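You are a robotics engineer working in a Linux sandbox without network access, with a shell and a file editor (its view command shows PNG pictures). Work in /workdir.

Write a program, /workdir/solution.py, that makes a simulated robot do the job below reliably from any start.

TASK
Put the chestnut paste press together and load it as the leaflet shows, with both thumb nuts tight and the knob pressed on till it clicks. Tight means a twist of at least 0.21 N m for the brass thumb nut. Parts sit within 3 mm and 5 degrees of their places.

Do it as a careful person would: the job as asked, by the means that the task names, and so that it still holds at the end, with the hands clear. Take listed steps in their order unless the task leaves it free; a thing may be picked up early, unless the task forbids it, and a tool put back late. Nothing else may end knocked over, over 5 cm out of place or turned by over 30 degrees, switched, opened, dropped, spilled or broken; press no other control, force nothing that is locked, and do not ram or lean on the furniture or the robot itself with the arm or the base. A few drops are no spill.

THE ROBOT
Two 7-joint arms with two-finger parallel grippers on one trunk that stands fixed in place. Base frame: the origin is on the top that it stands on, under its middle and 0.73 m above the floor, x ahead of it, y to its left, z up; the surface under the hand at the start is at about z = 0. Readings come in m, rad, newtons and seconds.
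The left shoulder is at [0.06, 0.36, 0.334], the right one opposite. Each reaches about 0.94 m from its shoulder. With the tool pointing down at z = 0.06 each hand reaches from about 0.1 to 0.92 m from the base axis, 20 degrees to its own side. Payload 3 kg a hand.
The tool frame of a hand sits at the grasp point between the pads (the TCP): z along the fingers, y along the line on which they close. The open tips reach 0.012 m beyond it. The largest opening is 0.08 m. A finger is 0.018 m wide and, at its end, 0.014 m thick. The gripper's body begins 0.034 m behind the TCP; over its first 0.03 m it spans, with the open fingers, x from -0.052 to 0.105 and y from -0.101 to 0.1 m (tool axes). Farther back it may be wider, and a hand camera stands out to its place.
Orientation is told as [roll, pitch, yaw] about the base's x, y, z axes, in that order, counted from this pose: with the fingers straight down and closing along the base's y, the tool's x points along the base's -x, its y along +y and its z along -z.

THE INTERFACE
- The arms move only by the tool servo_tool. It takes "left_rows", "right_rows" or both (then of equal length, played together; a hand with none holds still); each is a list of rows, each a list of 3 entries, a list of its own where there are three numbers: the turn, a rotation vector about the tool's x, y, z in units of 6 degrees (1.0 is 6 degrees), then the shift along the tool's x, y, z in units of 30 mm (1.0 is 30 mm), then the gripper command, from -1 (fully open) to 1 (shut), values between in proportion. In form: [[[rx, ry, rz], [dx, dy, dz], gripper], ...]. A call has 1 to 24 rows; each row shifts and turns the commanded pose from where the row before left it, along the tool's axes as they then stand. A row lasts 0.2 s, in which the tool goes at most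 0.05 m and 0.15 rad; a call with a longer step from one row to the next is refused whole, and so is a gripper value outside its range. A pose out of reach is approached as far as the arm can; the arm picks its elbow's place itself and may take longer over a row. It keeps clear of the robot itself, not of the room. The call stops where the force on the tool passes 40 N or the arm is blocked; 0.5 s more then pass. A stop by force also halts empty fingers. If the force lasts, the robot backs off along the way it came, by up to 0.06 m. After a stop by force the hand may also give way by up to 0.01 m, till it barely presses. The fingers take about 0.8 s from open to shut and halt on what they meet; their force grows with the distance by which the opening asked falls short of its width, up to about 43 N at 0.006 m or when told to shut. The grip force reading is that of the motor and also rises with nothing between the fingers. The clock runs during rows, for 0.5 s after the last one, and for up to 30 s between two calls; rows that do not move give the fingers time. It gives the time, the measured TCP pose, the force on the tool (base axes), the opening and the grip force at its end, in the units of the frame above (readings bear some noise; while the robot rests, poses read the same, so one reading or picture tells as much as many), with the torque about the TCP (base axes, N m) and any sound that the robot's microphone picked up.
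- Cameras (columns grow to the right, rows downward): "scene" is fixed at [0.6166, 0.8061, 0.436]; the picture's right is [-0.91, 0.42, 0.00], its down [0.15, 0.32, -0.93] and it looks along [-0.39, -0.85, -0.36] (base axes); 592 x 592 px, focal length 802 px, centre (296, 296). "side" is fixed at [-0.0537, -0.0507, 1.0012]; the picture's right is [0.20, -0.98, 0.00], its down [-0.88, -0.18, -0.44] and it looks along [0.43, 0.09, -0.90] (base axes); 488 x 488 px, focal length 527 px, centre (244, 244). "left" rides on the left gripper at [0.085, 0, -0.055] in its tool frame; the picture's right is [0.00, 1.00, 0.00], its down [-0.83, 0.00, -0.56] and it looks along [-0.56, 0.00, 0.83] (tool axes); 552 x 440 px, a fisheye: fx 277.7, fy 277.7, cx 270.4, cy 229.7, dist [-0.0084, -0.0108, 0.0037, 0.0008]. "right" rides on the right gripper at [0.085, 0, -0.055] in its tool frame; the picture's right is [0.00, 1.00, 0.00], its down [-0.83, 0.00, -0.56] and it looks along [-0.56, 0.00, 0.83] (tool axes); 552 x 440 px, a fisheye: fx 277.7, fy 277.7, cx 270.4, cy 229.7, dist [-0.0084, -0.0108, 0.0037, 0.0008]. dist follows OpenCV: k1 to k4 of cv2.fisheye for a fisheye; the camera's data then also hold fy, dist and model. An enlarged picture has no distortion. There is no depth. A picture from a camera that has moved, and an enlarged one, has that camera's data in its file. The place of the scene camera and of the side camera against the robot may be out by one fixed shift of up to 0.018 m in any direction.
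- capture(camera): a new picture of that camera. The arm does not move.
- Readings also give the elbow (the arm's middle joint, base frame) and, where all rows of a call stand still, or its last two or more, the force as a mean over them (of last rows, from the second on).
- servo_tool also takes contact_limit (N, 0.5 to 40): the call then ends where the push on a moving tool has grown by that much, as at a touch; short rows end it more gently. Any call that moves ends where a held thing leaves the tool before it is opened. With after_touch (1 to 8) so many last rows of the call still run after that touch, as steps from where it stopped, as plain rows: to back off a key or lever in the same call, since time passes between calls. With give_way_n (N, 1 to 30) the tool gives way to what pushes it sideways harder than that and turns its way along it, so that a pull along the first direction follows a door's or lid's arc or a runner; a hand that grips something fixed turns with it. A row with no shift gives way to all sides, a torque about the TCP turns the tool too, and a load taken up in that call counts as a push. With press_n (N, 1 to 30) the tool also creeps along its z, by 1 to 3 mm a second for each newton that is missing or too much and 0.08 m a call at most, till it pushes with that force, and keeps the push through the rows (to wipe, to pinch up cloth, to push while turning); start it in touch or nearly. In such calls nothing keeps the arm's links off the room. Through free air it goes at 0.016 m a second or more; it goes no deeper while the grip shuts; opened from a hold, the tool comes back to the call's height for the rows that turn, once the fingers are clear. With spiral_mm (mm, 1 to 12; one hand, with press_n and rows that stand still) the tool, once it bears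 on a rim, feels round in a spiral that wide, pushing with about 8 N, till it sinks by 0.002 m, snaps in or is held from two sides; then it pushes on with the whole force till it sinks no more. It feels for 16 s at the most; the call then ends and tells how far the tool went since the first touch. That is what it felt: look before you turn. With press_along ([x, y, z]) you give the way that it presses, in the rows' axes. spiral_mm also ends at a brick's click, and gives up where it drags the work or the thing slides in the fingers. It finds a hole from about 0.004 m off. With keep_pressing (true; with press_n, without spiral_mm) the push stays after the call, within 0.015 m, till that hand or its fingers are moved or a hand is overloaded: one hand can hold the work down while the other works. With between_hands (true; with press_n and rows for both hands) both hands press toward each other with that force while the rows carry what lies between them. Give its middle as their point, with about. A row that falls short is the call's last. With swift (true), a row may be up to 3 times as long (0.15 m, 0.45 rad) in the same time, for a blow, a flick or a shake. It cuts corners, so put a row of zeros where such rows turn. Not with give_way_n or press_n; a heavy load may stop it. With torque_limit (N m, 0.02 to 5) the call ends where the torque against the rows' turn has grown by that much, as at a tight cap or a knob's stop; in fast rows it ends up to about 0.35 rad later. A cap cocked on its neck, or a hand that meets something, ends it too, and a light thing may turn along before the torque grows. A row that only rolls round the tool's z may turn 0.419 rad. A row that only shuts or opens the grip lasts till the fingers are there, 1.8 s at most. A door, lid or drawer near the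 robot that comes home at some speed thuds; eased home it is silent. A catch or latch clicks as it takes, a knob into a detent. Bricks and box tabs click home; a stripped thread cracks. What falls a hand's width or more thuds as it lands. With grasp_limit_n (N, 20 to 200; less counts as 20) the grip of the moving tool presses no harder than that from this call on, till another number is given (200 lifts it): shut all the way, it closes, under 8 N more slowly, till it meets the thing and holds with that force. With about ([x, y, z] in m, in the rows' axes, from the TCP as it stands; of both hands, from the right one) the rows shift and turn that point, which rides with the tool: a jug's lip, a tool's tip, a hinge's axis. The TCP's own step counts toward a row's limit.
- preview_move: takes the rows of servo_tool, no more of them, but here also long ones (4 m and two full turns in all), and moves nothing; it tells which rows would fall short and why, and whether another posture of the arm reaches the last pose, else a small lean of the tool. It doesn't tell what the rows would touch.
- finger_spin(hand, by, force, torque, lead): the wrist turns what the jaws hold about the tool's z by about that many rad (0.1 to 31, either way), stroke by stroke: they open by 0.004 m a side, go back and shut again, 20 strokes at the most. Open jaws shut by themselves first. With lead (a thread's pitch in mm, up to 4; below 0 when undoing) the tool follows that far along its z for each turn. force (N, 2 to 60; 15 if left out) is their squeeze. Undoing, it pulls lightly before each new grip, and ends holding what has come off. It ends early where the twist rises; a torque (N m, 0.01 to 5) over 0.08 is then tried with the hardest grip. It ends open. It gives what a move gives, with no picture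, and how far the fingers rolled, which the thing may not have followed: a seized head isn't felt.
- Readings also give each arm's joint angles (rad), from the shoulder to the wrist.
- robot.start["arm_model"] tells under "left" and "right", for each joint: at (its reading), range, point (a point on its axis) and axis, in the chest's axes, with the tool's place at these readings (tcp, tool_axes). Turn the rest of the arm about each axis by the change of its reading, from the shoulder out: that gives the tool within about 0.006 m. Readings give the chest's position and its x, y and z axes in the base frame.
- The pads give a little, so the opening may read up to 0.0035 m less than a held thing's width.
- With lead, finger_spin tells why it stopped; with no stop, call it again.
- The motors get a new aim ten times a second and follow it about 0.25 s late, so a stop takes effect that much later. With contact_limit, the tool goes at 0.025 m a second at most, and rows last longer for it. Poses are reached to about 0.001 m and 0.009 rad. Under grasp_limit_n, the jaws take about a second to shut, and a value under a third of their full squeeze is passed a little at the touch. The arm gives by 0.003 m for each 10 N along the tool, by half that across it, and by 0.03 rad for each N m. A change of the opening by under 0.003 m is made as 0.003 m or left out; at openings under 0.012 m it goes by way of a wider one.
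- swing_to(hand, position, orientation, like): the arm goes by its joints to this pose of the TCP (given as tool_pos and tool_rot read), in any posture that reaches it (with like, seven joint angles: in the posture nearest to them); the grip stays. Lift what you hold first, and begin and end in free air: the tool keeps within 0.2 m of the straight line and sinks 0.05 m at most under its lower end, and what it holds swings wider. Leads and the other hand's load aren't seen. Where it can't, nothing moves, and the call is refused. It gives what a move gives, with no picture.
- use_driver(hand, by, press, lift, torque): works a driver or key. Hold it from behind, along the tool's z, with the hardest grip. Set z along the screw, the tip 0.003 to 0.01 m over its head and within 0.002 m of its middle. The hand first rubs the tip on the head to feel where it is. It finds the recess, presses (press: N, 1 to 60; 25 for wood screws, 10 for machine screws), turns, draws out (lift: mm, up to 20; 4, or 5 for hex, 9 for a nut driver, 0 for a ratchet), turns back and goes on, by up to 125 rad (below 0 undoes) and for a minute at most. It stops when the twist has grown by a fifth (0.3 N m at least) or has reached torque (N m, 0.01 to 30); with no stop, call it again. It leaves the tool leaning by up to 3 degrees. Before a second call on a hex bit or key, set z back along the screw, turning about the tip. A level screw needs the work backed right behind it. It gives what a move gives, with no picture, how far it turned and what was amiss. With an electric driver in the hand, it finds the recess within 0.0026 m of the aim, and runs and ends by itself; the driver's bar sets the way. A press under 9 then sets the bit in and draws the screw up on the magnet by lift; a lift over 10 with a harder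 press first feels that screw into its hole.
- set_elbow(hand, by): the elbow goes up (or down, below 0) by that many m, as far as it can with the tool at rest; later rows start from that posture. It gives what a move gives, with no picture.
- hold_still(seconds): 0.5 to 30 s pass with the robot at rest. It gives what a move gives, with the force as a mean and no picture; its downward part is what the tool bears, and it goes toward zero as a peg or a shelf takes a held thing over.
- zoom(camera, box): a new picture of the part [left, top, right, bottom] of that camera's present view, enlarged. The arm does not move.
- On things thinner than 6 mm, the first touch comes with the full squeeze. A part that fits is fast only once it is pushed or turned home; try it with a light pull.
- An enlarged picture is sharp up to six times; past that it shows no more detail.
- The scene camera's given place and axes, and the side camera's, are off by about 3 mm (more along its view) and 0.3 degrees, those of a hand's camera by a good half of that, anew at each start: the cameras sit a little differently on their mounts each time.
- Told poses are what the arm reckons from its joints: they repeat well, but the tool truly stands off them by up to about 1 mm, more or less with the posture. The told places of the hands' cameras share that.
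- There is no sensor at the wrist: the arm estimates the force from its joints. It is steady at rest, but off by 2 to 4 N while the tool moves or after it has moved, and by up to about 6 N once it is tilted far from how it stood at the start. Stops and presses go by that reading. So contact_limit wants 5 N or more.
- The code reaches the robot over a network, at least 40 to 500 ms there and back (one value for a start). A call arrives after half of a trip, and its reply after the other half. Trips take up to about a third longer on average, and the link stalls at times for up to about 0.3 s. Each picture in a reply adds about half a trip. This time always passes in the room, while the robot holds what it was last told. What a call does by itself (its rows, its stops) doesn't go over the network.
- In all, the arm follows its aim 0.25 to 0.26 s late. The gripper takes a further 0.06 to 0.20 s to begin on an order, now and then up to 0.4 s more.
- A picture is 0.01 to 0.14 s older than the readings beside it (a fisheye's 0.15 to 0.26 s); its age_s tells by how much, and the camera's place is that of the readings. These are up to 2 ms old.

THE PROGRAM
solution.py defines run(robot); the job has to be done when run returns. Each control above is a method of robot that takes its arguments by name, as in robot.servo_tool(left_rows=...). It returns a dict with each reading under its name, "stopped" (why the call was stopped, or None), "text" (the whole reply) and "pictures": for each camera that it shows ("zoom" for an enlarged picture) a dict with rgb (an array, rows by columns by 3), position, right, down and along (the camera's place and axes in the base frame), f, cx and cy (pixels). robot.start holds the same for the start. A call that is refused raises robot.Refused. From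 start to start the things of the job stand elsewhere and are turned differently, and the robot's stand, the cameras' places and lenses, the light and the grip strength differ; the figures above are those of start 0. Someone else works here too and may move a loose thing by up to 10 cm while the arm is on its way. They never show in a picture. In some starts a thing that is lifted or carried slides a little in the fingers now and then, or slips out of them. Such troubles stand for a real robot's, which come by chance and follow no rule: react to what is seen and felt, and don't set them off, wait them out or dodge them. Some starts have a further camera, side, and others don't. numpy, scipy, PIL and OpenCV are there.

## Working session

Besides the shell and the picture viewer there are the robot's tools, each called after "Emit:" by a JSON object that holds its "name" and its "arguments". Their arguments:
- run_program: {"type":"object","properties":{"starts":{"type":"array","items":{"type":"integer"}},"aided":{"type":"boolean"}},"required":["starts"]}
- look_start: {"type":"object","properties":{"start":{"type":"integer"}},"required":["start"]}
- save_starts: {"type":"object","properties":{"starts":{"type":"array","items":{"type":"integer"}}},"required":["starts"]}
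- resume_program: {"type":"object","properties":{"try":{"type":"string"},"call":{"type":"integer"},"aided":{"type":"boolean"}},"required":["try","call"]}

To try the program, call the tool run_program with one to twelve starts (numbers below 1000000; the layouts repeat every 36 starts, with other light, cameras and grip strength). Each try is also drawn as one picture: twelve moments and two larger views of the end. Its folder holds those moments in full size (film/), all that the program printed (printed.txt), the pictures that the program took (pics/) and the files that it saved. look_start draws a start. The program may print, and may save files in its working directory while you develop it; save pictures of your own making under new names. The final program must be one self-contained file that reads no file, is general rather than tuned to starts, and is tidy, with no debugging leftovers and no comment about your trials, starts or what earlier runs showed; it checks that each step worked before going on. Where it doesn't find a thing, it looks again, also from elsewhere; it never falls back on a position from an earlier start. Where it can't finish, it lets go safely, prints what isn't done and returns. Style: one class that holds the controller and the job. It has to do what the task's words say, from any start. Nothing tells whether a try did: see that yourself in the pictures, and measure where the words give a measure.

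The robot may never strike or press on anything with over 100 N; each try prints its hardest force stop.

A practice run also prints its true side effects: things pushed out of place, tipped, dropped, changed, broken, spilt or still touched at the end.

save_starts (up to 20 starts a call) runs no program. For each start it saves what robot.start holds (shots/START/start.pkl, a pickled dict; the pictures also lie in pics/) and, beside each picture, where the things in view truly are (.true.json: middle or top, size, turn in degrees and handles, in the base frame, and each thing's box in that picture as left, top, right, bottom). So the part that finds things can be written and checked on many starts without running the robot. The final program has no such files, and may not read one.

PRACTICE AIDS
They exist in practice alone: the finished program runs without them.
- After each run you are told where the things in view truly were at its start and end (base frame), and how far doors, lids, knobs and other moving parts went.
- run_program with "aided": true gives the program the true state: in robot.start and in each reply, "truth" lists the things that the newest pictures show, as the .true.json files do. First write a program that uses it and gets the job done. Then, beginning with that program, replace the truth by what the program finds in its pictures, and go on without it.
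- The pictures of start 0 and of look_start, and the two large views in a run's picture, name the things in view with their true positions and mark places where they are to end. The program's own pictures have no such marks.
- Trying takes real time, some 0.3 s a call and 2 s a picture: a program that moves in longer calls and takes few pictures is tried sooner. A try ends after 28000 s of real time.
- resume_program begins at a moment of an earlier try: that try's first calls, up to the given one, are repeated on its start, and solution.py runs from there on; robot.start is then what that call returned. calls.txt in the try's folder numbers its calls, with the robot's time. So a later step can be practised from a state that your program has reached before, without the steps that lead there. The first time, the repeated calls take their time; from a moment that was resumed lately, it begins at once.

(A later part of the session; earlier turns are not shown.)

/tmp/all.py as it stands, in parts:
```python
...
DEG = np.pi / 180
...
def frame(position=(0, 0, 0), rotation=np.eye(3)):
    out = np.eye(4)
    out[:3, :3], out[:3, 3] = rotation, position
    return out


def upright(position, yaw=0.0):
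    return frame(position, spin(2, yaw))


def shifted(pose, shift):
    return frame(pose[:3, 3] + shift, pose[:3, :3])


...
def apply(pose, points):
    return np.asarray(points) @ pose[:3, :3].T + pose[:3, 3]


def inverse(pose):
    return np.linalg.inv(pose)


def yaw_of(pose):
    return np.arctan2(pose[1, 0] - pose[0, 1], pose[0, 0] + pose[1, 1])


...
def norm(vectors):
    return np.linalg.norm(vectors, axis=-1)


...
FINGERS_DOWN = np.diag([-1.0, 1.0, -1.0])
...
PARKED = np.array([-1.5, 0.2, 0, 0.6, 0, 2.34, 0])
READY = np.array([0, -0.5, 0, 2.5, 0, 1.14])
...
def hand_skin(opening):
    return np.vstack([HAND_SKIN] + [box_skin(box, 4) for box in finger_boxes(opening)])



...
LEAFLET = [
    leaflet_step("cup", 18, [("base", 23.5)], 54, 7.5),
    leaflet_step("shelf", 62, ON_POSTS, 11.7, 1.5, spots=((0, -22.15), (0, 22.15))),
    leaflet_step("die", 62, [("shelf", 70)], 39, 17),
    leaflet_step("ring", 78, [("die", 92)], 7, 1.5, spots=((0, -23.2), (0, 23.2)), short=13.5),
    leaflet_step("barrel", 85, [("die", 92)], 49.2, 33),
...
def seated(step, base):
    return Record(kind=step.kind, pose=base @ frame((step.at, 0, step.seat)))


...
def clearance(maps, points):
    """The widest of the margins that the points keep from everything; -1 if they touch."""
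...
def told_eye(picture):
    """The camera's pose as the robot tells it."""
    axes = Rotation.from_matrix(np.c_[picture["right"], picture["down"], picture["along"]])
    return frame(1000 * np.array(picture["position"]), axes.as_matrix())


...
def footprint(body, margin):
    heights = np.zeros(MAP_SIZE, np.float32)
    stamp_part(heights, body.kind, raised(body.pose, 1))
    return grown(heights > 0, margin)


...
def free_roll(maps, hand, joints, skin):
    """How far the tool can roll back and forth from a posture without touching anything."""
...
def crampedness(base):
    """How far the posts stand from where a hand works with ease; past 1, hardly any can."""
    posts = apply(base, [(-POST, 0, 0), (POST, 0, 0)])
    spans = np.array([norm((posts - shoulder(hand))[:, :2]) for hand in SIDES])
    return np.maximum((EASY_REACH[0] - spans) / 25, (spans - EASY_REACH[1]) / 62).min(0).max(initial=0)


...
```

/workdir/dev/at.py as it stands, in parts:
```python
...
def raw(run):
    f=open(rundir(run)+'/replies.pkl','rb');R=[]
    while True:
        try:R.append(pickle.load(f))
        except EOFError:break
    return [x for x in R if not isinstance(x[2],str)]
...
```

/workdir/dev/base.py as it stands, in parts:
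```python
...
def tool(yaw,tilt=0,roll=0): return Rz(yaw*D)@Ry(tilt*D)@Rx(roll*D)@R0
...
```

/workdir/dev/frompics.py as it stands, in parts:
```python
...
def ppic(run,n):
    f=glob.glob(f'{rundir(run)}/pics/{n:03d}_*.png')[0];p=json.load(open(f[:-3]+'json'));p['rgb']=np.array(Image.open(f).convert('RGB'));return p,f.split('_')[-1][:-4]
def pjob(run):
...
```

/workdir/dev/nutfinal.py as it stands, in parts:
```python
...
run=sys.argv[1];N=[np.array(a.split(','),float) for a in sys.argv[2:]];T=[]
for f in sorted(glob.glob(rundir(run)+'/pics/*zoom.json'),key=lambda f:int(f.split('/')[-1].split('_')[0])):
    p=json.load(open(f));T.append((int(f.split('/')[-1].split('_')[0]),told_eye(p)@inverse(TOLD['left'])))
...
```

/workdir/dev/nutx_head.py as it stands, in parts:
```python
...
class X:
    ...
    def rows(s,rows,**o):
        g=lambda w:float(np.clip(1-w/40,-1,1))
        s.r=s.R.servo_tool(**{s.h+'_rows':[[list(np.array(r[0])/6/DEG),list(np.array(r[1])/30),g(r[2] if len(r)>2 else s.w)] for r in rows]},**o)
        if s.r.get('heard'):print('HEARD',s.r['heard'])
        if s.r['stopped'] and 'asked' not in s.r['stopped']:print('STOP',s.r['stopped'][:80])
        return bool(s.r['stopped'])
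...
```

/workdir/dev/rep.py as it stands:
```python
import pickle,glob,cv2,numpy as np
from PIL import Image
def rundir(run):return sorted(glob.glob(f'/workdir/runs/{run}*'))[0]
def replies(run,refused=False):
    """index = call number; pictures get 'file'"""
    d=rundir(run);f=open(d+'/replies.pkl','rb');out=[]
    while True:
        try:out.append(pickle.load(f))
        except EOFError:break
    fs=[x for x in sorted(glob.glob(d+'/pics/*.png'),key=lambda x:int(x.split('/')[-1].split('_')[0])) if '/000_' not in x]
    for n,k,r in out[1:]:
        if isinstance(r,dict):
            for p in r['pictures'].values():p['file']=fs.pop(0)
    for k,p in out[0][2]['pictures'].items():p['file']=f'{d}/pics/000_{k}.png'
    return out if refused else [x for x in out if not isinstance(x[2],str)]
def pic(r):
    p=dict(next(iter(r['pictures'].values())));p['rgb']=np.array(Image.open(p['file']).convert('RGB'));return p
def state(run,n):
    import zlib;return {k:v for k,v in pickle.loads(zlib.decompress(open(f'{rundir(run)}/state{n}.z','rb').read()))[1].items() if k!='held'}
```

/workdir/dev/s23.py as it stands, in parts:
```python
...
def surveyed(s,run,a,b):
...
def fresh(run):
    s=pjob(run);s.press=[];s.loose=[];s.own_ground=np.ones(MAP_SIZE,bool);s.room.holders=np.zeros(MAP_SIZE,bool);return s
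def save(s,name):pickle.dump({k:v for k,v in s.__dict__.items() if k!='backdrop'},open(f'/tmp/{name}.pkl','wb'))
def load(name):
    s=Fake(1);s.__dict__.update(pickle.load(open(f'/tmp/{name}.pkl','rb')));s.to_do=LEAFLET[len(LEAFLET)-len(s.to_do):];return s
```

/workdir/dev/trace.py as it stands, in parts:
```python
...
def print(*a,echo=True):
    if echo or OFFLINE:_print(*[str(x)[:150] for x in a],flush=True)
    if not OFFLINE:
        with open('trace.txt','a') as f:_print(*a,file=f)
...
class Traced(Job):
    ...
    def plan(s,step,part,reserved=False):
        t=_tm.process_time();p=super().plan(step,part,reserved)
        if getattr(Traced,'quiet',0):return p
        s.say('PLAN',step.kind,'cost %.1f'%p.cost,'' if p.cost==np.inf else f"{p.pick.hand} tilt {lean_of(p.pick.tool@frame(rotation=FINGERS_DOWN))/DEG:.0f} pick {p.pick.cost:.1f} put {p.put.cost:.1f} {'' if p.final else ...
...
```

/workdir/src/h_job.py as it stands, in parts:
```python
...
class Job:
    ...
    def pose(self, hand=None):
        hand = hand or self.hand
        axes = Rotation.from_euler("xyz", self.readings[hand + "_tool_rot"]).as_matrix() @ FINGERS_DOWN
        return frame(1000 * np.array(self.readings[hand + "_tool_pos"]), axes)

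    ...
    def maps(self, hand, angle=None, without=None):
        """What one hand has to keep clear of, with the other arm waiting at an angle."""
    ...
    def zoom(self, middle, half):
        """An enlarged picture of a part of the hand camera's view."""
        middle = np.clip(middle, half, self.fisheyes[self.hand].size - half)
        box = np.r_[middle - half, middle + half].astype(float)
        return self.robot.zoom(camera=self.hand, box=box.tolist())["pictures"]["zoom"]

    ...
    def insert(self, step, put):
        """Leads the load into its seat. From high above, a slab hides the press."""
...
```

View /workdir/runs/063_start29/film.png

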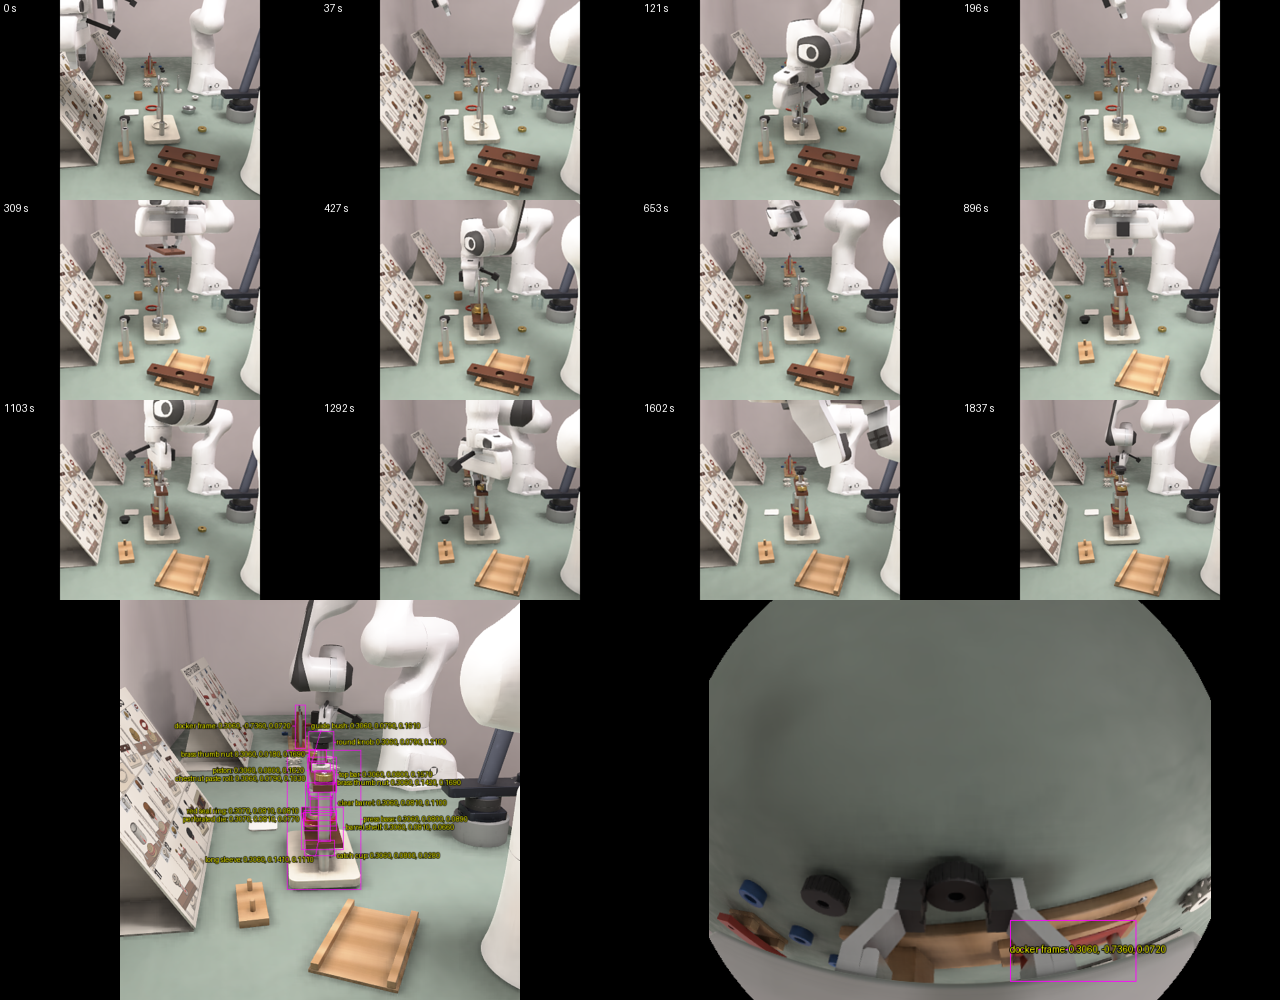

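```bash
cd /workdir; cat > dev/zl.py <<'EOF'
from frompics import *
def zl(run,a,b):
    out=[]
    for f in sorted(glob.glob(rundir(run)+'/pics/*zoom.json'),key=lambda f:int(f.split('/')[-1].split('_')[0])):
        n=int(f.split('/')[-1].split('_')[0])
        if a<=n<=b and not glob.glob(f'{rundir(run)}/pics/{n-1:03d}_*t.png'):
            p=json.load(open(f));t=told_eye(p)@inverse(TOLD['left']);out.append((n,t))
    return out
def mont(run,N,name='a',size=360,cols=4):
    ims=[]
    for n in N:
        im=cv2.resize(cv2.imread(glob.glob(f'{rundir(run)}/pics/{n:03d}_*.png')[0]),(size,size),interpolation=cv2.INTER_AREA);cv2.putText(im,str(n),(5,20),0,.7,(0,255,255),2);ims.append(im)
    ims+=[ims[0]*0]*(-len(ims)%cols);cv2.imwrite(f'/workdir/pics/{name}.png',np.vstack([np.hstack(ims[i:i+cols]) for i in range(0,len(ims),cols)]))
def callof(run):
    C=[l.split() for l in open(rundir(run)+'/calls.txt')];C=[c for c in C if c[-1] in('zoom','capture')]
    N=sorted(int(f.split('/')[-1].split('_')[0]) for f in glob.glob(rundir(run)+'/pics/*.png'));N=[n for n in N if n>0]
    return {n:int(c[0]) for n,c in zip(N[::-1],C[::-1])}
def show(run,a,b):
    c=callof(run);Z=zl(run,a,b)
    for n,t in Z:print(n,'#%d'%c[n],t[:3,3].round(1),'tilt %.0f'%(np.arccos(-t[2,2])/DEG),'yaw %.0f'%(yaw_of(t@frame(rotation=FINGERS_DOWN))/DEG))
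    return [n for n,t in Z]
EOF
dev/py <<'EOF'
from zl import *
N=show('063_start29',890,1000);mont('063_start29',N[:6],'a',480,3)
print()
N=show('063_start30',700,3000)
EOF
```

```text
908 #854 [307.  143.2 245.5] tilt 0 yaw 50
915 #861 [430.4   6.6 284.6] tilt 12 yaw 30
918 #864 [431.6   7.1  62.4] tilt 12 yaw 30
929 #875 [309.1  82.5 284.7] tilt 12 yaw 60
931 #877 [309.   82.7 273.2] tilt 12 yaw 60
943 #888 [309.2  82.5 293.8] tilt 12 yaw 60
997 #941 [ 225.2 -735.9  285.4] tilt 24 yaw 20

713 #660 [220.2 249.7 272.8] tilt 0 yaw 159
736 #683 [219.1 250.3 241.4] tilt 0 yaw 159
778 #723 [403.4 -18.9 282.1] tilt 0 yaw 50
781 #726 [402.9 -19.2  50.7] tilt 0 yaw 50
796 #741 [157.2 250.5 282.8] tilt 0 yaw 128
799 #744 [157.9 250.4 229.1] tilt 0 yaw 128
1561 #1494 [190.6 -85.6 283.2] tilt 0 yaw -150
1564 #1497 [189.7 -88.1  51.2] tilt 0 yaw -150
1706 #1637 [ -37.1 -148.7  283.2] tilt 12 yaw -60
1777 #1707 [ -38.8 -150.7  294. ] tilt 13 yaw 130
1780 #1710 [ -39.1 -151.1   52.5] tilt 13 yaw 130
1801 #1730 [273.6 -37.2  69.3] tilt 63 yaw -60
1873 #1801 [288.2 -49.3 283.1] tilt 0 yaw 70
1876 #1804 [286.9 -50.8  51.6] tilt 0 yaw 70
1891 #1819 [174.2 243.2 282.6] tilt 0 yaw 126
1894 #1822 [173.9 242.8 229.6] tilt 1 yaw 126
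1903 #1831 [173.4 242.8 229.6] tilt 0 yaw 126
1928 #1856 [174.4 242.9 229.4] tilt 0 yaw 126
1982 #1909 [ 541.3 -120.    55.6] tilt 1 yaw -20
2050 #1977 [ 540.  -118.   282.9] tilt 0 yaw 30
2053 #1980 [ 540.6 -118.3   51.3] tilt 0 yaw 30
2077 #2003 [173.8 243.1 283.1] tilt 0 yaw 126
2080 #2006 [173.8 242.8 231.2] tilt 0 yaw 126
2089 #2015 [173.8 242.9 229.7] tilt 0 yaw 126
2114 #2040 [174.7 242.8 230.5] tilt 0 yaw 126
2167 #2093 [ 540.1 -119.8   56.4] tilt 1 yaw 30
2236 #2161 [ 539.9 -118.   283.1] tilt 0 yaw 30
2239 #2164 [ 539.6 -118.    51.3] tilt 0 yaw 30
2264 #2189 [174.  243.2 282.4] tilt 0 yaw 116
2267 #2192 [173.9 244.  229.1] tilt 1 yaw 116
2276 #2201 [174.1 243.5 229.6] tilt 0 yaw 116
2302 #2226 [174.1 243.6 229.9] tilt 1 yaw 116
2355 #2279 [ 540.8 -120.2   55.3] tilt 0 yaw -30
2424 #2347 [ 540.  -117.7  283.2] tilt 0 yaw 30
2427 #2350 [ 539.8 -118.    50.5] tilt 0 yaw 30
2450 #2373 [174.3 243.  282.7] tilt 0 yaw 126
2453 #2376 [174.3 243.1 234.2] tilt 0 yaw 126
2462 #2385 [174.2 243.3 234.3] tilt 1 yaw 126
2487 #2410 [174.2 243.2 234.3] tilt 0 yaw 126
2541 #2463 [ 540.7 -119.5   58.5] tilt 0 yaw 40
2609 #2531 [ 540.3 -118.5  282.6] tilt 0 yaw 30
2612 #2534 [ 540.9 -119.4   50.8] tilt 0 yaw 30
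2635 #2557 [174.3 243.5 283.2] tilt 0 yaw 126
2638 #2560 [173.8 243.  231. ] tilt 1 yaw 126
2647 #2569 [173.9 242.6 230.1] tilt 1 yaw 126
2673 #2594 [173.8 242.2 230.5] tilt 0 yaw 126
2726 #2647 [ 540.  -120.1   55.9] tilt 0 yaw 30
2795 #2715 [ 541.6 -118.8  282.8] tilt 0 yaw 20
2798 #2718 [ 542.2 -119.2   50.9] tilt 0 yaw 20
```

View /workdir/pics/a.png

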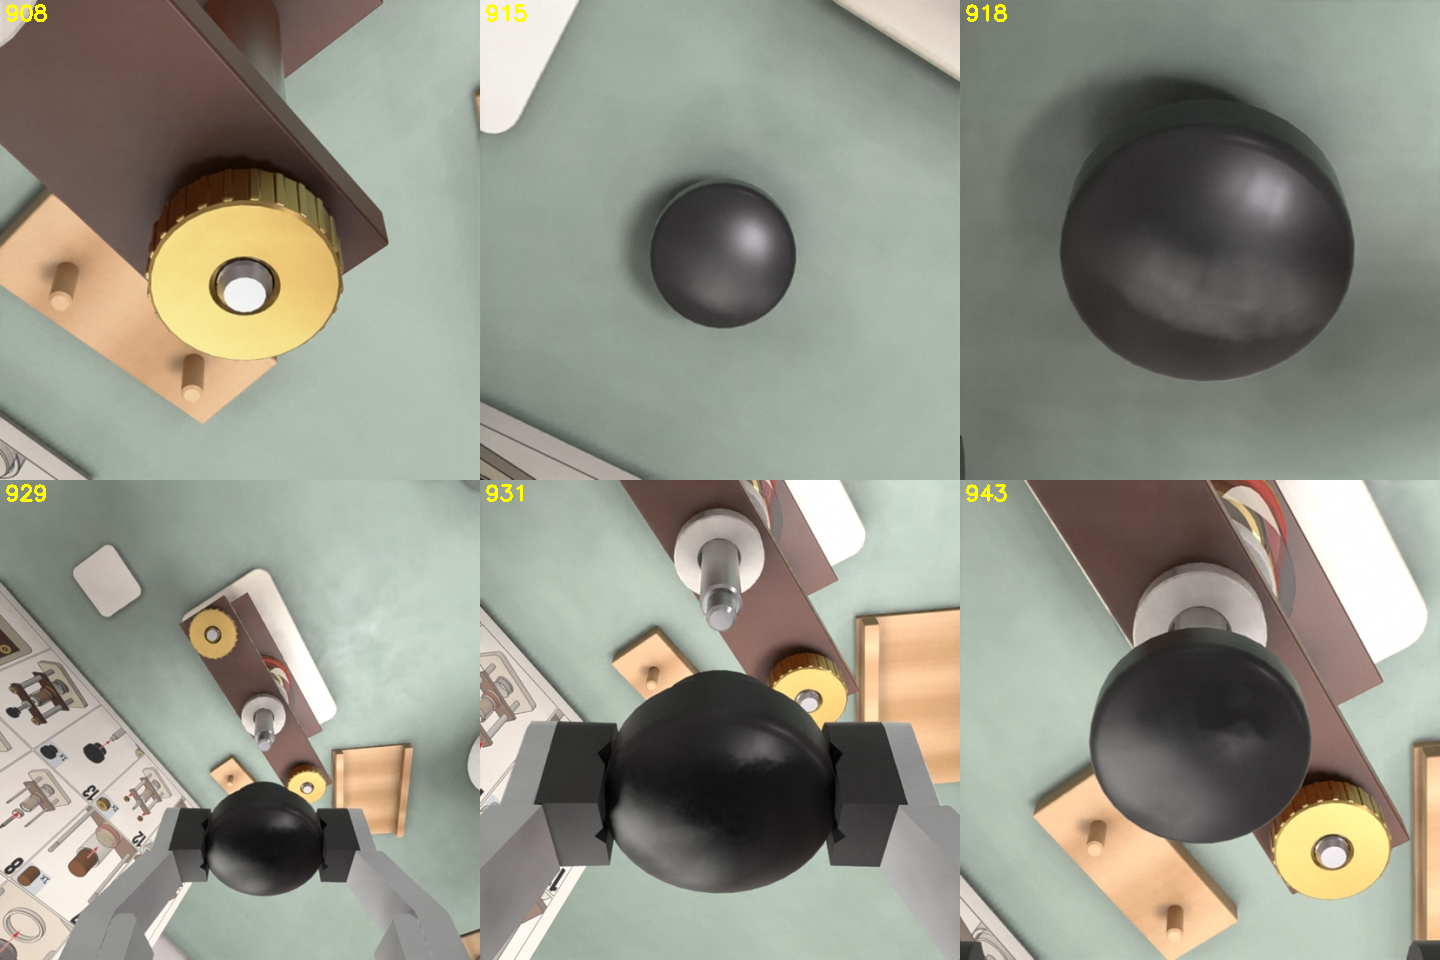

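View /workdir/runs/063_start30/film.png

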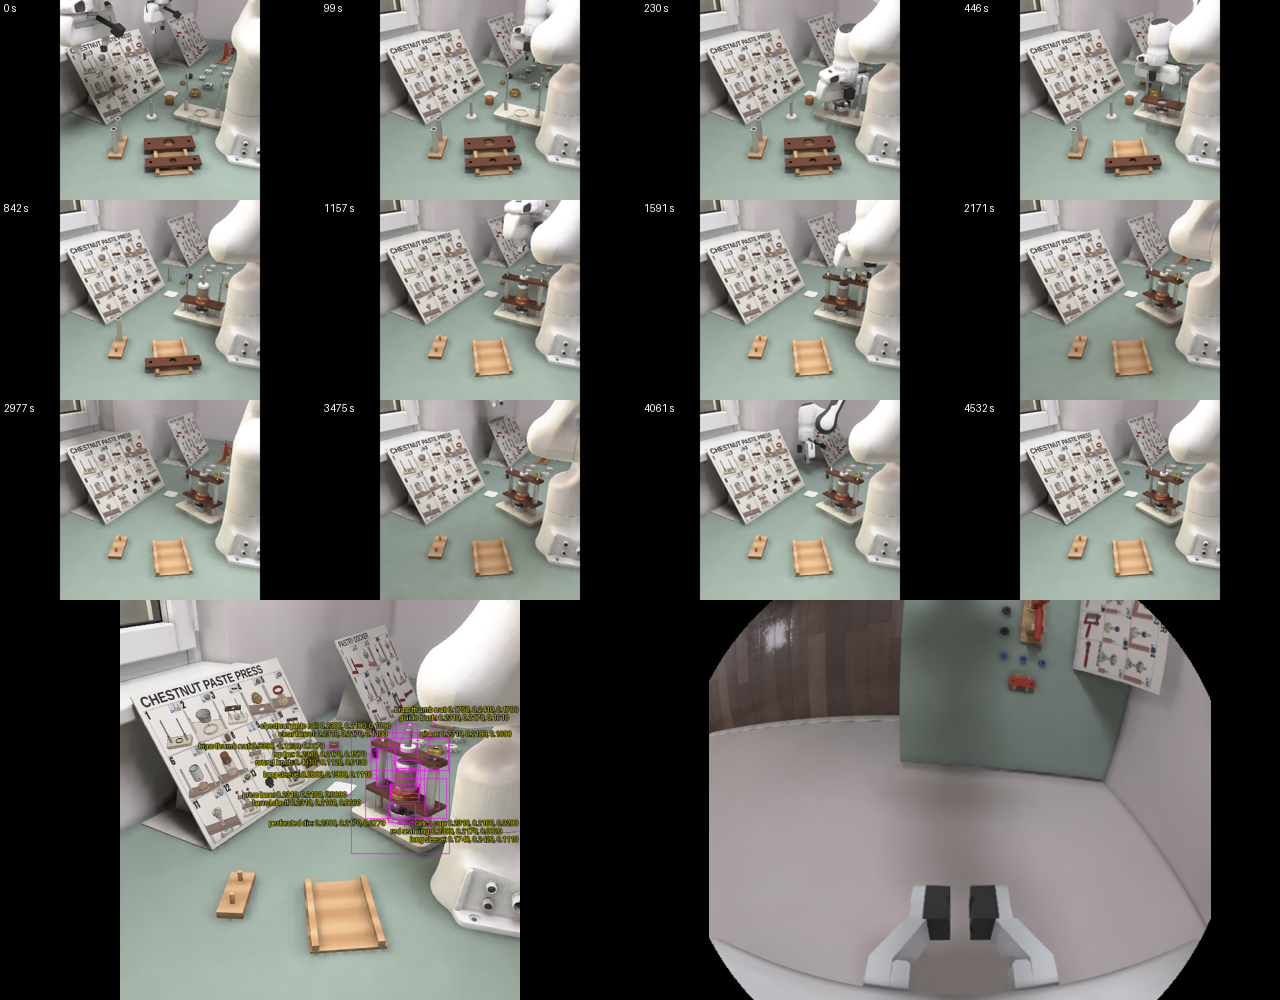

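```bash
cd /workdir; cat > dev/knobs.py <<'EOF'
import sys;sys.path.insert(0,'/workdir/dev')
from at import *
import os
def P(r,h):return frame(1000*np.array(r[h+'_tool_pos']),Rotation.from_euler('xyz',r[h+'_tool_rot']).as_matrix()@FINGERS_DOWN)
for run in sys.argv[1:]:
    if not os.path.exists(rundir(run)+'/replies.pkl'):continue
    R=raw(run);out=[]
    for n,(name,kw,r) in enumerate(R):
        if name=='servo_tool':
            h='left' if 'left_rows' in kw else 'right';rows=kw[h+'_rows']
            if len(rows)==2 and np.allclose(np.add(rows[0][1],rows[1][1]),0) and norm(np.array(rows[0][1]))>.3:
                z=lambda k,r=r:next((round(t['centre'][2]*1000) for t in r.get('truth',[]) if k in t['name']),0)
                p=P(R[n-1][2],h)
                if not out:out.append('%s tilt %.0f at %s tip %.1f k%d'%(h[0],np.arccos(-p[2,2])/DEG,p[:2,3].round(),apply(p,(0,0,12))[2],z('knob',R[n-1][2])))
                out.append('%.0f%s(k%d p%d)%.1fs'%(30*norm(np.array(rows[0][1])),'!' if 'snap' in str(r.get('heard')) else '',z('round knob'),z('piston'),r['t']-R[n-1][2]['t']))
    if out:print(run,*out)
EOF
cd dev; (python3 knobs.py $(cd ../runs; ls -d 04[0-9]* 05[0-3]*) > /tmp/k1.txt 2>&1 & python3 knobs.py $(cd ../runs; ls -d 05[4-8]* 060*) > /tmp/k2.txt 2>&1; wait); cat /tmp/k1.txt /tmp/k2.txt | cut -c1-170; for r in 030 031 032; do for d in ../runs/${r}_*; do echo $d; tail -12 $d/printed.txt | cut -c1-160; done; done
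```

```text
042_start11 r tilt 1 at [319. 366.] tip 233.4 k216 18!(k215 p169)1.0s
043_start10 l tilt 35 at [304. 197.] tip 233.2 k13 18(k13 p169)1.1s 22(k13 p169)1.1s 26(k13 p169)1.2s 29(k13 p169)1.1s 32(k13 p169)1.1s 35(k13 p168)1.2s
043_start13 r tilt 0 at [266. 158.] tip 233.1 k216 18!(k215 p169)0.9s
044_start0 r tilt 1 at [181.   7.] tip 233.2 k216 18!(k215 p169)1.3s
044_start2 l tilt 1 at [335. 103.] tip 233.0 k216 18!(k215 p169)1.4s
044_start4 l tilt 1 at [350.  -2.] tip 233.0 k216 18!(k215 p169)1.3s
044_start5 r tilt 0 at [ 308. -111.] tip 232.8 k216 18!(k215 p169)1.2s
045_start6 r tilt 0 at [286. 319.] tip 233.0 k216 18(k215 p168)1.1s 22!(k215 p169)1.1s
045_start7 l tilt 1 at [294.  74.] tip 233.2 k216 18!(k215 p169)1.4s
045_start8 r tilt 0 at [280. 181.] tip 232.8 k216 18!(k215 p169)1.2s
045_start9 r tilt 0 at [328. 205.] tip 233.0 k216 18!(k215 p169)1.1s
046_start10 r tilt 0 at [298. 198.] tip 232.8 k216 18!(k215 p169)1.2s
046_start12 r tilt 0 at [318. 140.] tip 234.1 k216 18!(k215 p169)1.1s
046_start14 l tilt 0 at [244. -91.] tip 233.1 k216 18!(k215 p169)1.2s
047_start17 r tilt 1 at [305. -17.] tip 233.3 k216 18!(k215 p169)1.2s
047_start18 r tilt 0 at [343. 322.] tip 233.5 k216 18!(k215 p169)1.0s
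047_start19 l tilt 1 at [277.  15.] tip 233.5 k216 18!(k215 p169)1.4s
048_start39 r tilt 1 at [306. 286.] tip 233.4 k216 18(k215 p168)1.1s 22!(k215 p169)1.1s
049_start15 l tilt 1 at [395. -46.] tip 232.4 k216 18!(k215 p169)1.1s
049_start16 r tilt 0 at [294. 149.] tip 233.4 k216 18(k215 p168)1.3s 22!(k215 p169)1.4s
049_start38 l tilt 1 at [334. 104.] tip 233.4 k216 18!(k215 p169)1.2s
049_start42 r tilt 0 at [284. 319.] tip 232.9 k216 18!(k215 p169)1.1s
054_start49 r tilt 0 at [278. 199.] tip 233.0 k216 18(k216 p168)1.3s 22!(k215 p169)1.3s
054_start55 l tilt 1 at [278.  12.] tip 232.5 k216 18!(k215 p169)1.1s
054_start72 r tilt 2 at [180.   4.] tip 233.3 k216 18(k215 p168)0.9s 22!(k215 p169)1.1s
055_start38 l tilt 1 at [331. 105.] tip 233.1 k216 18!(k215 p169)1.2s
055_start42 r tilt 0 at [286. 322.] tip 233.3 k216 18!(k215 p169)1.1s
055_start52 l tilt 0 at [292. 148.] tip 232.9 k216 18!(k215 p169)0.9s
056_start55 l tilt 1 at [277.  16.] tip 234.1 k216 18!(k215 p169)1.0s
056_start75 r tilt 0 at [306. 287.] tip 233.2 k216 18!(k215 p169)1.1s
056_start76 l tilt 1 at [347.  -4.] tip 233.3 k216 18!(k215 p169)1.3s
057_start73 l tilt 13 at [167.  42.] tip 233.1 k216 18(k215 p167)0.9s 22(k214 p167)0.9s 26!(k213 p167)1.0s
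057_start78 r tilt 0 at [286. 319.] tip 233.1 k216 18(k215 p168)1.0s 22(k215 p168)1.0s 26(k215 p167)1.0s 29!(k215 p169)1.0s
057_start84 r tilt 0 at [319. 143.] tip 232.7 k216 18!(k215 p169)1.1s
058_start55 l tilt 1 at [273.  12.] tip 232.8 k216 18!(k215 p169)1.0s
058_start74 l tilt 0 at [333. 103.] tip 233.4 k216 18(k215 p168)1.3s 22!(k215 p169)1.3s
058_start77 r tilt 0 at [ 312. -114.] tip 233.3 k216 18!(k215 p169)1.0s
058_start81 l tilt 0 at [314. 193.] tip 234.0 k216 18!(k215 p169)1.0s
060_start56 r tilt 1 at [283. 212.] tip 233.6 k216 18!(k215 p169)1.2s
060_start79 l tilt 1 at [293.  68.] tip 232.8 k216 18(k215 p168)1.0s 22!(k215 p169)1.1s
060_start80 r tilt 1 at [281. 179.] tip 232.4 k216 18!(k215 p169)1.1s
../runs/030_start0
  File "solution.py", line 1082, in swing_straight
    self.swing_straight(start, (start + goal) / 2)
    ~~~~~~~~~~~~~~~~~~~^^^^^^^^^^^^^^^^^^^^^^^^^^^
  File "solution.py", line 1082, in swing_straight
    self.swing_straight(start, (start + goal) / 2)
    ~~~~~~~~~~~~~~~~~~~^^^^^^^^^^^^^^^^^^^^^^^^^^^
  File "solution.py", line 1080, in swing_straight
    self.glide(pose, 25)
    ~~~~~~~~~~^^^^^^^^^^
  File "solution.py", line 1044, in glide
    raise RuntimeError("the arm fell short of its aim")
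RuntimeError: the arm fell short of its aim
../runs/030_start2
#1046 2311s   . r swing_straight<swing [ 498.  -329.4  366.6]  w=80.0 F [0.6 0.6 0.6]   
#1047 2312s   . r survey [ 498.  -329.4  366.6]  w=80.0 F [0.6 0.5 0.5]   
#1050 2316s   . r swing_straight<swing [429.3 -30.9 367.3]  w=80.0 F [ 3.3 -1.7  1.5]   
#1051 2318s   . r survey [429.3 -30.9 367.3]  w=80.0 F [ 3.5 -1.7  1.2]   
#1053 2318s SURVEY cpu 52 base [334.1 103.4] 25 knob(321,-316,0):0.76
#1053 2318s ===== nut
nut: the nut is not to be seen
#1054 2351s   . r grip<free_hand [429.3 -30.9 367.3]  w=80.0 F [ 3.3 -2.   1.3]   
Not done: nut, knob
#1055 2354s   . r swing_straight<swing [ 554.9 -570.5  362.1]  w=80.0 F [0.9 0.4 0.4]   
#1056 2358s   . r swing_straight<swing [  87.9 -767.2  301.6]  w=80.0 F [ 3.5 -1.2  0.5]   
#1056 2358s END cpu 548
../runs/031_start0
#316 662s   . r survey<advance [ 507.6 -178.5  367.4]  w=80.0 F [-0.9 -1.2 -0.9]   
#319 666s   . r swing_straight<swing [ 277.2 -139.3  366.9]  w=80.0 F [-0.9 -1.8 -0.2]   
#320 667s   . r survey<advance [ 277.6 -139.2  366.9]  w=80.0 F [-0.9 -1.9 -0.1]   
#322 667s SURVEY cpu 22 base [181.5   5.9] 140 bar(289,366):0.72 ring(315,-142):0.94 paste(418,106):0.81 bush(435,-175):0.91 nut(427,-344):0.85 nut(382,-273):0.
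#322 667s ===== ring
#322 667s PLAN ring cost inf  cpu 1
ring: no hand can bring it to its place
#323 691s   . r grip<free_hand [ 277.6 -139.2  366.9]  w=80.0 F [-0.8 -2.  -0.4]   
Not done: ring, barrel, paste, piston, sleeve, sleeve, bar, bush, nut, nut, knob
#324 694s   . r swing_straight<swing [ 445.  -508.4  575.4]  w=80.0 F [-1.9  0.1  0.2]   
#325 697s   . r swing_straight<swing [  90.2 -791.6  733. ]  w=80.0 F [ 0.2 -0.7 -1.1]   
#325 697s END cpu 200
../runs/031_start1
#825 1488s   . r grip<press_home [164.1  46.7 257. ]  w=0.0 F [-0.2  0.6  1.9]   
#826 1490s   . r press_home<fit_in [165.3  46.9 245.1]  w=0.0 F [-0.6  0.4  1.9]   
#827 1492s   . r press_home<fit_in [165.9  46.3 254.8]  w=0.0 F [ 0.1 -0.2 -0.7]   
#828 1494s   . r press_home<fit_in [164.5  47.1 245. ]  w=0.0 F [0.1 0.7 1.9]   
#829 1496s   . r press_home<fit_in [164.7  47.2 251.9]  w=0.0 F [-0.1  0.7 -0.2]   HEARD snap
#830 1498s   . r press_home<fit_in [164.9  47.4 262. ]  w=0.0 F [-0.7  0.5  0.1]   
#831 1499s   . r grip<press_home [164.8  47.4 262. ]  w=59.6 F [-0.7  0.6  0. ]   
#832 1501s   . r fit_in [164.6  47.3 307. ]  w=59.6 F [-0.6 -0.3  1.2]   
#833 1501s SEAT knob sup 0.61 off [ 0.1  0.  -0.8] ERR knob [-0.7 -0.1  1.7] lean 0.1/0
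#834 1505s   . r swing_straight<swing [ 553.7 -401.2  540.8]  w=59.6 F [-1.3  0.9  1.9]   
#835 1508s   . r swing_straight<swing [  90.3 -791.8  732.8]  w=59.6 F [-0.5 -0.8  0.8]   
#835 1508s END cpu 248
../runs/032_start1
go [0.4, 0.0, 0.0] {} -> z 245.8 dt 1.6 [-0.5, 0.4, 1.7] None None
go [-18, 18] {} -> z 245.3 dt 1.0 [0.2, -0.1, 0.4] None snap
     [('e roll', [0.091, 0.126], 0.109), ('piston', [0.126, 0.212], 0.169), ('d knob', [0.203, 0.228], 0.215)]
go [-0.3, 0.0, 0.0] {} -> z 245.7 dt 1.7 [0.3, -0.3, 0.1] None None
go [-26, 26] {} -> z 244.6 dt 1.1 [-0.4, -0.2, 0.6] None None
     [('e roll', [0.091, 0.126], 0.109), ('piston', [0.126, 0.212], 0.169), ('d knob', [0.203, 0.228], 0.215)]
go [0.4, 0.0, 0.0] {} -> z 245.2 dt 1.6 [-0.4, -0.2, 0.7] None None
go [-26, 26] {} -> z 245.1 dt 1.1 [-0.5, 0.3, 0.3] None None
     [('e roll', [0.091, 0.126], 0.109), ('piston', [0.126, 0.212], 0.169), ('d knob', [0.203, 0.228], 0.215)]
go [-0.1, 0.0, 0.0] {} -> z 245.7 dt 1.7 [-0.6, 0.1, 0.0] None None
go [-26, 26] {} -> z 245.5 dt 1.1 [-0.6, 0.1, 1.7] None None
     [('e roll', [0.091, 0.126], 0.109), ('piston', [0.126, 0.212], 0.169), ('d knob', [0.203, 0.228], 0.215)]
```

```bash
cd /workdir; cat dev/s23.py; awk '$1>=752 && $1<=775 || $1>=1335 && $1<=1497' runs/063_start30/calls.txt | awk '{printf "%s:%.1f%s ", $1,$2-t,substr($4,1,2); t=$2}'
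```

```text
from frompics import *
import pickle,time
def surveyed(s,run,a,b):
    wide,close=pviews(s,run,a,b)
    s.room=room_of(wide,s.room.holders)
    for v in close:mask_leaflets(v,s.room)
    sure=s.find_press(close) and s.find_parts(close)
    for part in s.press[:1]+s.loose:take_out(s.room,part)
    if sure and s.own_ground.all():s.own_ground=grown(s.room.bare,4)|np.any([footprint(p,80) for p in s.loose],0)
    if not s.fallen:
        s.backdrop=close
        for view,part in product(close,s.loose):mask_out(view,bounds(part,12))
    print(sure,[(p.kind,p.pose[:3,3].round().tolist(),round(lean_of(p.pose)/DEG),round(p.likeness,2)) for p in s.loose if p.kind in s.fallen],flush=True)
    return close
def fresh(run):
    s=pjob(run);s.press=[];s.loose=[];s.own_ground=np.ones(MAP_SIZE,bool);s.room.holders=np.zeros(MAP_SIZE,bool);return s
def save(s,name):pickle.dump({k:v for k,v in s.__dict__.items() if k!='backdrop'},open(f'/tmp/{name}.pkl','wb'))
def load(name):
    s=Fake(1);s.__dict__.update(pickle.load(open(f'/tmp/{name}.pkl','rb')));s.to_do=LEAFLET[len(LEAFLET)-len(s.to_do):];return s
752:1282.8se 753:1.2se 754:1.2se 755:1.0se 756:1.2se 757:1.1se 758:1.0se 759:1.5se 760:1.0se 761:1.2se 762:1.1se 763:1.0se 764:1.5se 765:1.0se 766:1.2se 767:1.1se 768:1.0se 769:1.4se 770:1.0se 771:1.3se 772:1.1se 773:1.0se 774:1.4se 775:1.1se 1335:651.5se 1336:1.4se 1337:1.2se 1338:1.0se 1339:1.3se 1340:1.1se 1341:1.2se 1342:1.2se 1343:1.0se 1344:1.2se 1345:1.0se 1346:1.2se 1347:1.2se 1348:1.0se 1349:1.2se 1350:1.0se 1351:1.2se 1352:2.0se 1353:3.1sw 1354:2.0sw 1355:2.3sw 1356:2.3se 1357:1.9sw 1358:1.0se 1359:0.3ca 1360:0.5zo 1361:2.3sw 1362:1.0se 1363:0.4ca 1364:0.4zo 1365:2.4sw 1366:1.0se 1367:0.3ca 1368:0.5zo 1369:3.3sw 1370:2.7sw 1371:1.0se 1372:3.8sw 1373:1.0se 1374:0.4ca 1375:0.5zo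 1376:2.9sw 1377:1.7se 1378:0.4ca 1379:0.5zo 1380:2.8sw 1381:1.0se 1382:0.3ca 1383:0.5zo 1384:16.9se 1385:3.7sw 1386:1.0se 1387:0.3ca 1388:0.5zo 1389:2.9sw 1390:1.0se 1391:0.3ca 1392:0.5zo 1393:2.8sw 1394:1.0se 1395:0.3ca 1396:0.5zo 1397:3.8sw 1398:3.5sw 1399:1.0se 1400:4.3sw 1401:1.1se 1402:0.3ca 1403:0.5zo 1404:2.7sw 1405:1.0se 1406:0.3ca 1407:0.5zo 1408:2.8sw 1409:1.0se 1410:0.4ca 1411:0.5zo 1412:32.8sw 1413:2.7sw 1414:2.1se 1415:3.1sw 1416:2.7sw 1417:1.0se 1418:0.4pr 1419:1.2se 1420:2.0se 1421:5.4se 1422:1.6se 1423:4.0se 1424:2.2se 1425:5.4se 1426:1.3se 1427:2.2se 1428:1.3se 1429:2.3sw 1430:1.0se 1431:0.4ca 1432:0.5zo 1433:2.2sw 1434:1.0se 1435:0.3ca 1436:0.5zo 1437:2.5sw 1438:1.0se 1439:0.3ca 1440:0.6zo 1441:3.2sw 1442:2.8sw 1443:1.0se 1444:3.8sw 1445:1.0se 1446:0.3ca 1447:0.5zo 1448:2.3sw 1449:1.0se 1450:0.3ca 1451:0.5zo 1452:2.3sw 1453:1.0se 1454:0.3ca 1455:0.5zo 1456:17.2se 1457:3.6sw 1458:1.0se 1459:0.3ca 1460:0.5zo 1461:2.8sw 1462:1.0se 1463:0.4ca 1464:0.4zo 1465:2.8sw 1466:1.0se 1467:0.3ca 1468:0.7zo 1469:3.1sw 1470:2.9sw 1471:1.1se 1472:4.2sw 1473:1.0se 1474:0.3ca 1475:0.5zo 1476:3.6sw 1477:1.0se 1478:0.3ca 1479:0.5zo 1480:2.6sw 1481:1.0se 1482:0.3ca 1483:0.5zo 1484:32.7sw 1485:2.8sw 1486:1.4se 1487:9.4sw 1488:1.4se 1489:3.4sw 1490:2.0sw 1491:2.8sw 1492:1.0se 1493:0.3pr 1494:0.5zo 1495:2.5se 1496:2.0se 1497:0.3zo 
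```

```bash
cd /workdir; timeout 500 dev/py <<'EOF'
from s23 import *
run='063_start30'
s=fresh(run);s.fallen={};s.doubts=[];s.shunned=[];s.vague=set();s.troubles=0
surveyed(s,run,1,50)
base=upright((220,250,0),-1*DEG)
s.press=[Record(kind='base',pose=base)]+[seated(st,base) for st in LEAFLET[:11]]
for p in s.loose:
    if p.kind not in('nut','knob'):s.room.bare|=footprint(p,20)&~s.room.holders&(s.room.heights<1)
s.loose=[p for p in s.loose if p.kind in('nut','knob')];s.to_do=LEAFLET[11:]
s.Q={'left':PARKED.copy(),'right':np.r_[READY,0]};s.hand='right'
save(s,'s30')
print('cramped',crampedness(base))
step=LEAFLET[11]
for p in s.loose[:2]:
    pl=s.plan(step,p);print(p.pose[:2,3].round(),pl.cost)
    if pl.cost<1e9:
        m=s.maps(pl.put.hand,pl.angle);print(pl.put.hand,pl.angle,pl.final,pl.put.cost,pl.put.low.round(2),yaw_of(pl.put.tool@frame(rotation=FINGERS_DOWN))/DEG,pl.put.tool[:3,3],free_roll(m,pl.put.hand,pl.put.low,hand_skin(36)))
        for d in [(0,0,0),(0,1,0),(-1,0,0),(-1,1,0),(0,2,0),(1,-1,0)]:
            print(d,[clearance(m,apply(shifted(pl.put.tool,d)@upright((0,0,0),r),hand_skin(38))) for r in np.arange(-1.2,1.21,.1)])
EOF
```

```text
True []
cramped 0.0
[402. -20.] inf
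[191. -86.] inf
```

```bash
cd /workdir; python3 - <<'EOF'
import glob,pickle,numpy as np,os
for d in sorted(glob.glob('runs/05[4-8]*')+glob.glob('runs/060*')+glob.glob('runs/04[4-9]*')):
    f=d+'/trace.txt'
    if os.path.exists(f):
        L=[l.split('PLAN')[1].split('cpu')[0].strip()[:40] for l in open(f) if 'PLAN nut' in l or 'PLAN knob' in l]
        if L:print(d[5:],' | '.join(l.replace(' cost','')[:22] for l in L)[:170])
EOF
```

```text
044_start0 nut 3.6 left tilt 0 pi | nut 4.2 right tilt 0 p | nut 3.8 right tilt 0 p | knob 1.9 right tilt 0 
044_start2 nut 3.5 right tilt 0 p | nut 3.1 left tilt 0 pi | nut 3.4 right tilt 0 p | nut 4.8 left tilt 0 pi | knob 1.8 left tilt 0 p
044_start4 nut 3.7 right tilt 0 p | nut 25.4 left tilt 30  | nut 25.1 left tilt 30  | nut 3.0 left tilt 0 pi | knob 1.4 left tilt 0 p
044_start5 nut 5.9 left tilt 0 pi | nut 3.5 left tilt 0 pi | nut 5.4 left tilt 0 pi | nut 5.6 left tilt 0 pi | knob 4.4 right tilt 0  | knob inf | knob inf | knob inf | knob inf | k
045_start6 nut 10.6 right tilt 0  | nut 10.2 right tilt 0  | nut 3.0 right tilt 0 p | knob 1.4 right tilt 0 
045_start7 nut 2.4 left tilt 0 pi | nut 2.5 left tilt 0 pi | nut 4.7 left tilt 0 pi | knob 3.0 left tilt 0 p
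045_start8 nut 4.2 right tilt 0 p | nut 21.6 right tilt 36 | nut 21.0 right tilt 36 | nut 2.5 right tilt 0 p | knob 1.8 right tilt 0 
045_start9 nut 4.6 left tilt 0 pi | nut 4.6 left tilt 0 pi | nut 4.7 left tilt 0 pi | nut 3.8 left tilt 0 pi | nut 3.0 right tilt 0 p | knob 2.6 right tilt 0 
046_start10 nut 4.1 left tilt 0 pi | nut 4.2 left tilt 0 pi | nut 11.9 left tilt 0 p | nut 3.5 right tilt 0 p | knob 19.3 left tilt 30 | knob 2.1 right tilt 0 
046_start12 nut 5.0 left tilt 0 pi | nut 3.7 right tilt 0 p | nut 3.3 left tilt 0 pi | knob 4.9 left tilt 0 p | knob 21.3 left tilt 24 | knob 1.5 right tilt 0 
046_start14 nut 10.3 right tilt 0  | nut 19.6 left tilt 24  | nut 20.9 left tilt 24  | nut 3.8 right tilt 0 p | knob 2.0 left tilt 0 p
047_start17 nut 2.9 left tilt 0 pi | nut 2.8 left tilt 0 pi | nut 3.1 left tilt 0 pi | knob 4.4 right tilt 0 
047_start18 nut 2.8 right tilt 0 p | nut 2.9 right tilt 0 p | nut 6.1 left tilt 0 pi | knob 3.0 right tilt 0 
047_start19 nut 15.5 left tilt 12  | nut 3.5 left tilt 0 pi | nut 15.6 left tilt 12  | nut 23.3 right tilt 48 | nut 23.6 right tilt 48 | nut 2.9 left tilt 0 pi | nut 23.5 right tilt 
048_start39 nut 4.1 right tilt 0 p | nut 2.8 right tilt 0 p | nut 4.7 right tilt 0 p | nut 3.4 right tilt 0 p | nut 3.6 right tilt 0 p | nut 4.8 right tilt 0 p | knob 2.1 right tilt 
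048_start40 nut 3.2 right tilt 0 p | nut 22.8 left tilt 24  | nut 3.8 right tilt 0 p | nut 22.6 left tilt 30  | nut 23.8 left tilt 30  | nut 24.0 left tilt 30  | nut 3.5 right tilt 0
048_start43 nut 3.0 left tilt 0 pi | nut 3.0 left tilt 0 pi | nut 3.0 right tilt 0 p | nut 3.6 left tilt 0 pi | nut 3.2 left tilt 0 pi | nut 3.0 left tilt 0 pi | nut 3.0 right tilt 0
049_start15 nut 2.4 left tilt 0 pi | nut 4.3 right tilt 0 p | nut 4.3 right tilt 0 p | nut 3.5 right tilt 0 p | nut 4.1 right tilt 0 p | knob 2.7 left tilt 0 p
049_start16 nut 3.1 left tilt 0 pi | nut 3.4 left tilt 0 pi | nut 4.0 right tilt 0 p | knob 18.3 right tilt 2 | knob 2.3 right tilt 0 
049_start38 nut 2.9 right tilt 0 p | nut 2.9 right tilt 0 p | nut 3.0 right tilt 0 p | nut 2.9 right tilt 0 p | nut 2.9 right tilt 0 p | knob 3.2 left tilt 0 p
049_start42 nut 10.6 right tilt 0  | nut 10.2 right tilt 0  | nut 3.6 right tilt 0 p | nut 3.7 right tilt 0 p | knob 2.1 right tilt 0 
054_start49 nut 3.0 right tilt 0 p | nut 3.0 right tilt 0 p | nut 3.0 right tilt 0 p | knob 2.1 right tilt 0 
054_start55 nut 15.0 left tilt 12  | nut 3.0 left tilt 0 pi | nut 15.6 left tilt 12  | nut 3.5 left tilt 0 pi | nut 15.6 left tilt 12  | nut 3.5 left tilt 0 pi | nut 15.0 left tilt 1
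054_start72 nut 3.6 left tilt 0 pi | nut 4.2 right tilt 0 p | nut 4.5 right tilt 0 p | knob 2.7 right tilt 0 
055_start38 nut 3.5 right tilt 0 p | nut 3.4 right tilt 0 p | nut 3.9 right tilt 0 p | nut 4.2 right tilt 0 p | nut 3.6 right tilt 0 p | knob 3.2 left tilt 0 p
055_start42 nut 10.6 right tilt 0  | nut 10.2 right tilt 0  | nut 3.6 right tilt 0 p | knob 2.1 right tilt 0 
055_start52 nut 4.0 left tilt 0 pi | nut 3.7 left tilt 0 pi | nut 4.0 right tilt 0 p | knob 18.0 right tilt 2 | knob 48.2 left tilt 54 | knob 2.0 left tilt 17  | knob 3.7 left tilt 0
056_start55 nut 15.5 left tilt 12  | nut 3.5 left tilt 0 pi | nut 15.6 left tilt 12  | nut 3.5 left tilt 0 pi | nut 14.9 left tilt 12  | nut 26.7 right tilt 54 | nut 51.7 right tilt 
056_start75 nut 4.7 right tilt 0 p | nut 3.4 right tilt 0 p | nut 4.1 right tilt 0 p | nut 2.8 right tilt 0 p | nut 4.2 right tilt 0 p | nut 4.2 right tilt 0 p | knob 2.1 right tilt 
056_start76 nut 3.8 right tilt 0 p | nut 22.7 left tilt 30  | nut 2.7 right tilt 0 p | nut 23.9 left tilt 30  | nut 24.6 left tilt 30  | nut 21.9 left tilt 24  | nut 2.5 left tilt 0 
057_start73 nut 4.6 left tilt 0 pi | nut 4.6 left tilt 0 pi | nut 5.2 left tilt 0 pi | nut 5.2 left tilt 0 pi | nut 3.6 left tilt 0 pi | knob 5.2 left tilt 12 
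057_start78 nut 10.6 right tilt 0  | nut 10.2 right tilt 0  | nut 3.0 right tilt 0 p | knob 2.1 right tilt 0 
057_start84 nut 3.1 right tilt 0 p | nut 5.7 left tilt 0 pi | nut 4.5 left tilt 0 pi | knob 5.8 left tilt 0 p | knob 10.8 left tilt 0  | knob 23.4 right tilt 4 | knob 2.9 right tilt 
058_start55 nut 15.0 left tilt 12  | nut 3.0 left tilt 0 pi | nut 14.7 left tilt 12  | nut 3.0 left tilt 0 pi | knob 2.4 left tilt 0 p
058_start74 nut 5.0 right tilt 0 p | nut 3.5 right tilt 0 p | nut 4.3 right tilt 0 p | knob 3.2 left tilt 0 p
058_start77 nut 3.5 left tilt 0 pi | nut 5.9 left tilt 0 pi | nut 5.4 left tilt 0 pi | nut 3.7 right tilt 0 p | knob 4.6 right tilt 0 
058_start81 nut 5.1 left tilt 0 pi | nut 5.1 left tilt 0 pi | nut 4.6 left tilt 0 pi | nut 6.5 left tilt 0 pi | nut 6.5 left tilt 0 pi | knob 3.9 left tilt 0 p
060_start23 nut 2.9 right tilt 0 p | nut 2.5 right tilt 0 p | nut 2.9 right tilt 0 p | nut inf | nut inf | nut inf | nut inf | nut inf | nut inf | nut inf
060_start56 nut 2.8 right tilt 0 p | nut 19.7 right tilt 24 | nut 19.7 right tilt 24 | nut 3.0 right tilt 0 p | knob 2.1 right tilt 0 
060_start79 nut 2.4 left tilt 0 pi | nut 2.5 left tilt 0 pi | nut 4.7 left tilt 0 pi | knob 3.1 left tilt 0 p
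060_start80 nut 4.2 right tilt 0 p | nut 23.2 left tilt 36  | nut 22.6 left tilt 36  | nut 17.7 left tilt 12  | nut 3.5 right tilt 0 p | knob 2.6 right tilt 0 
```

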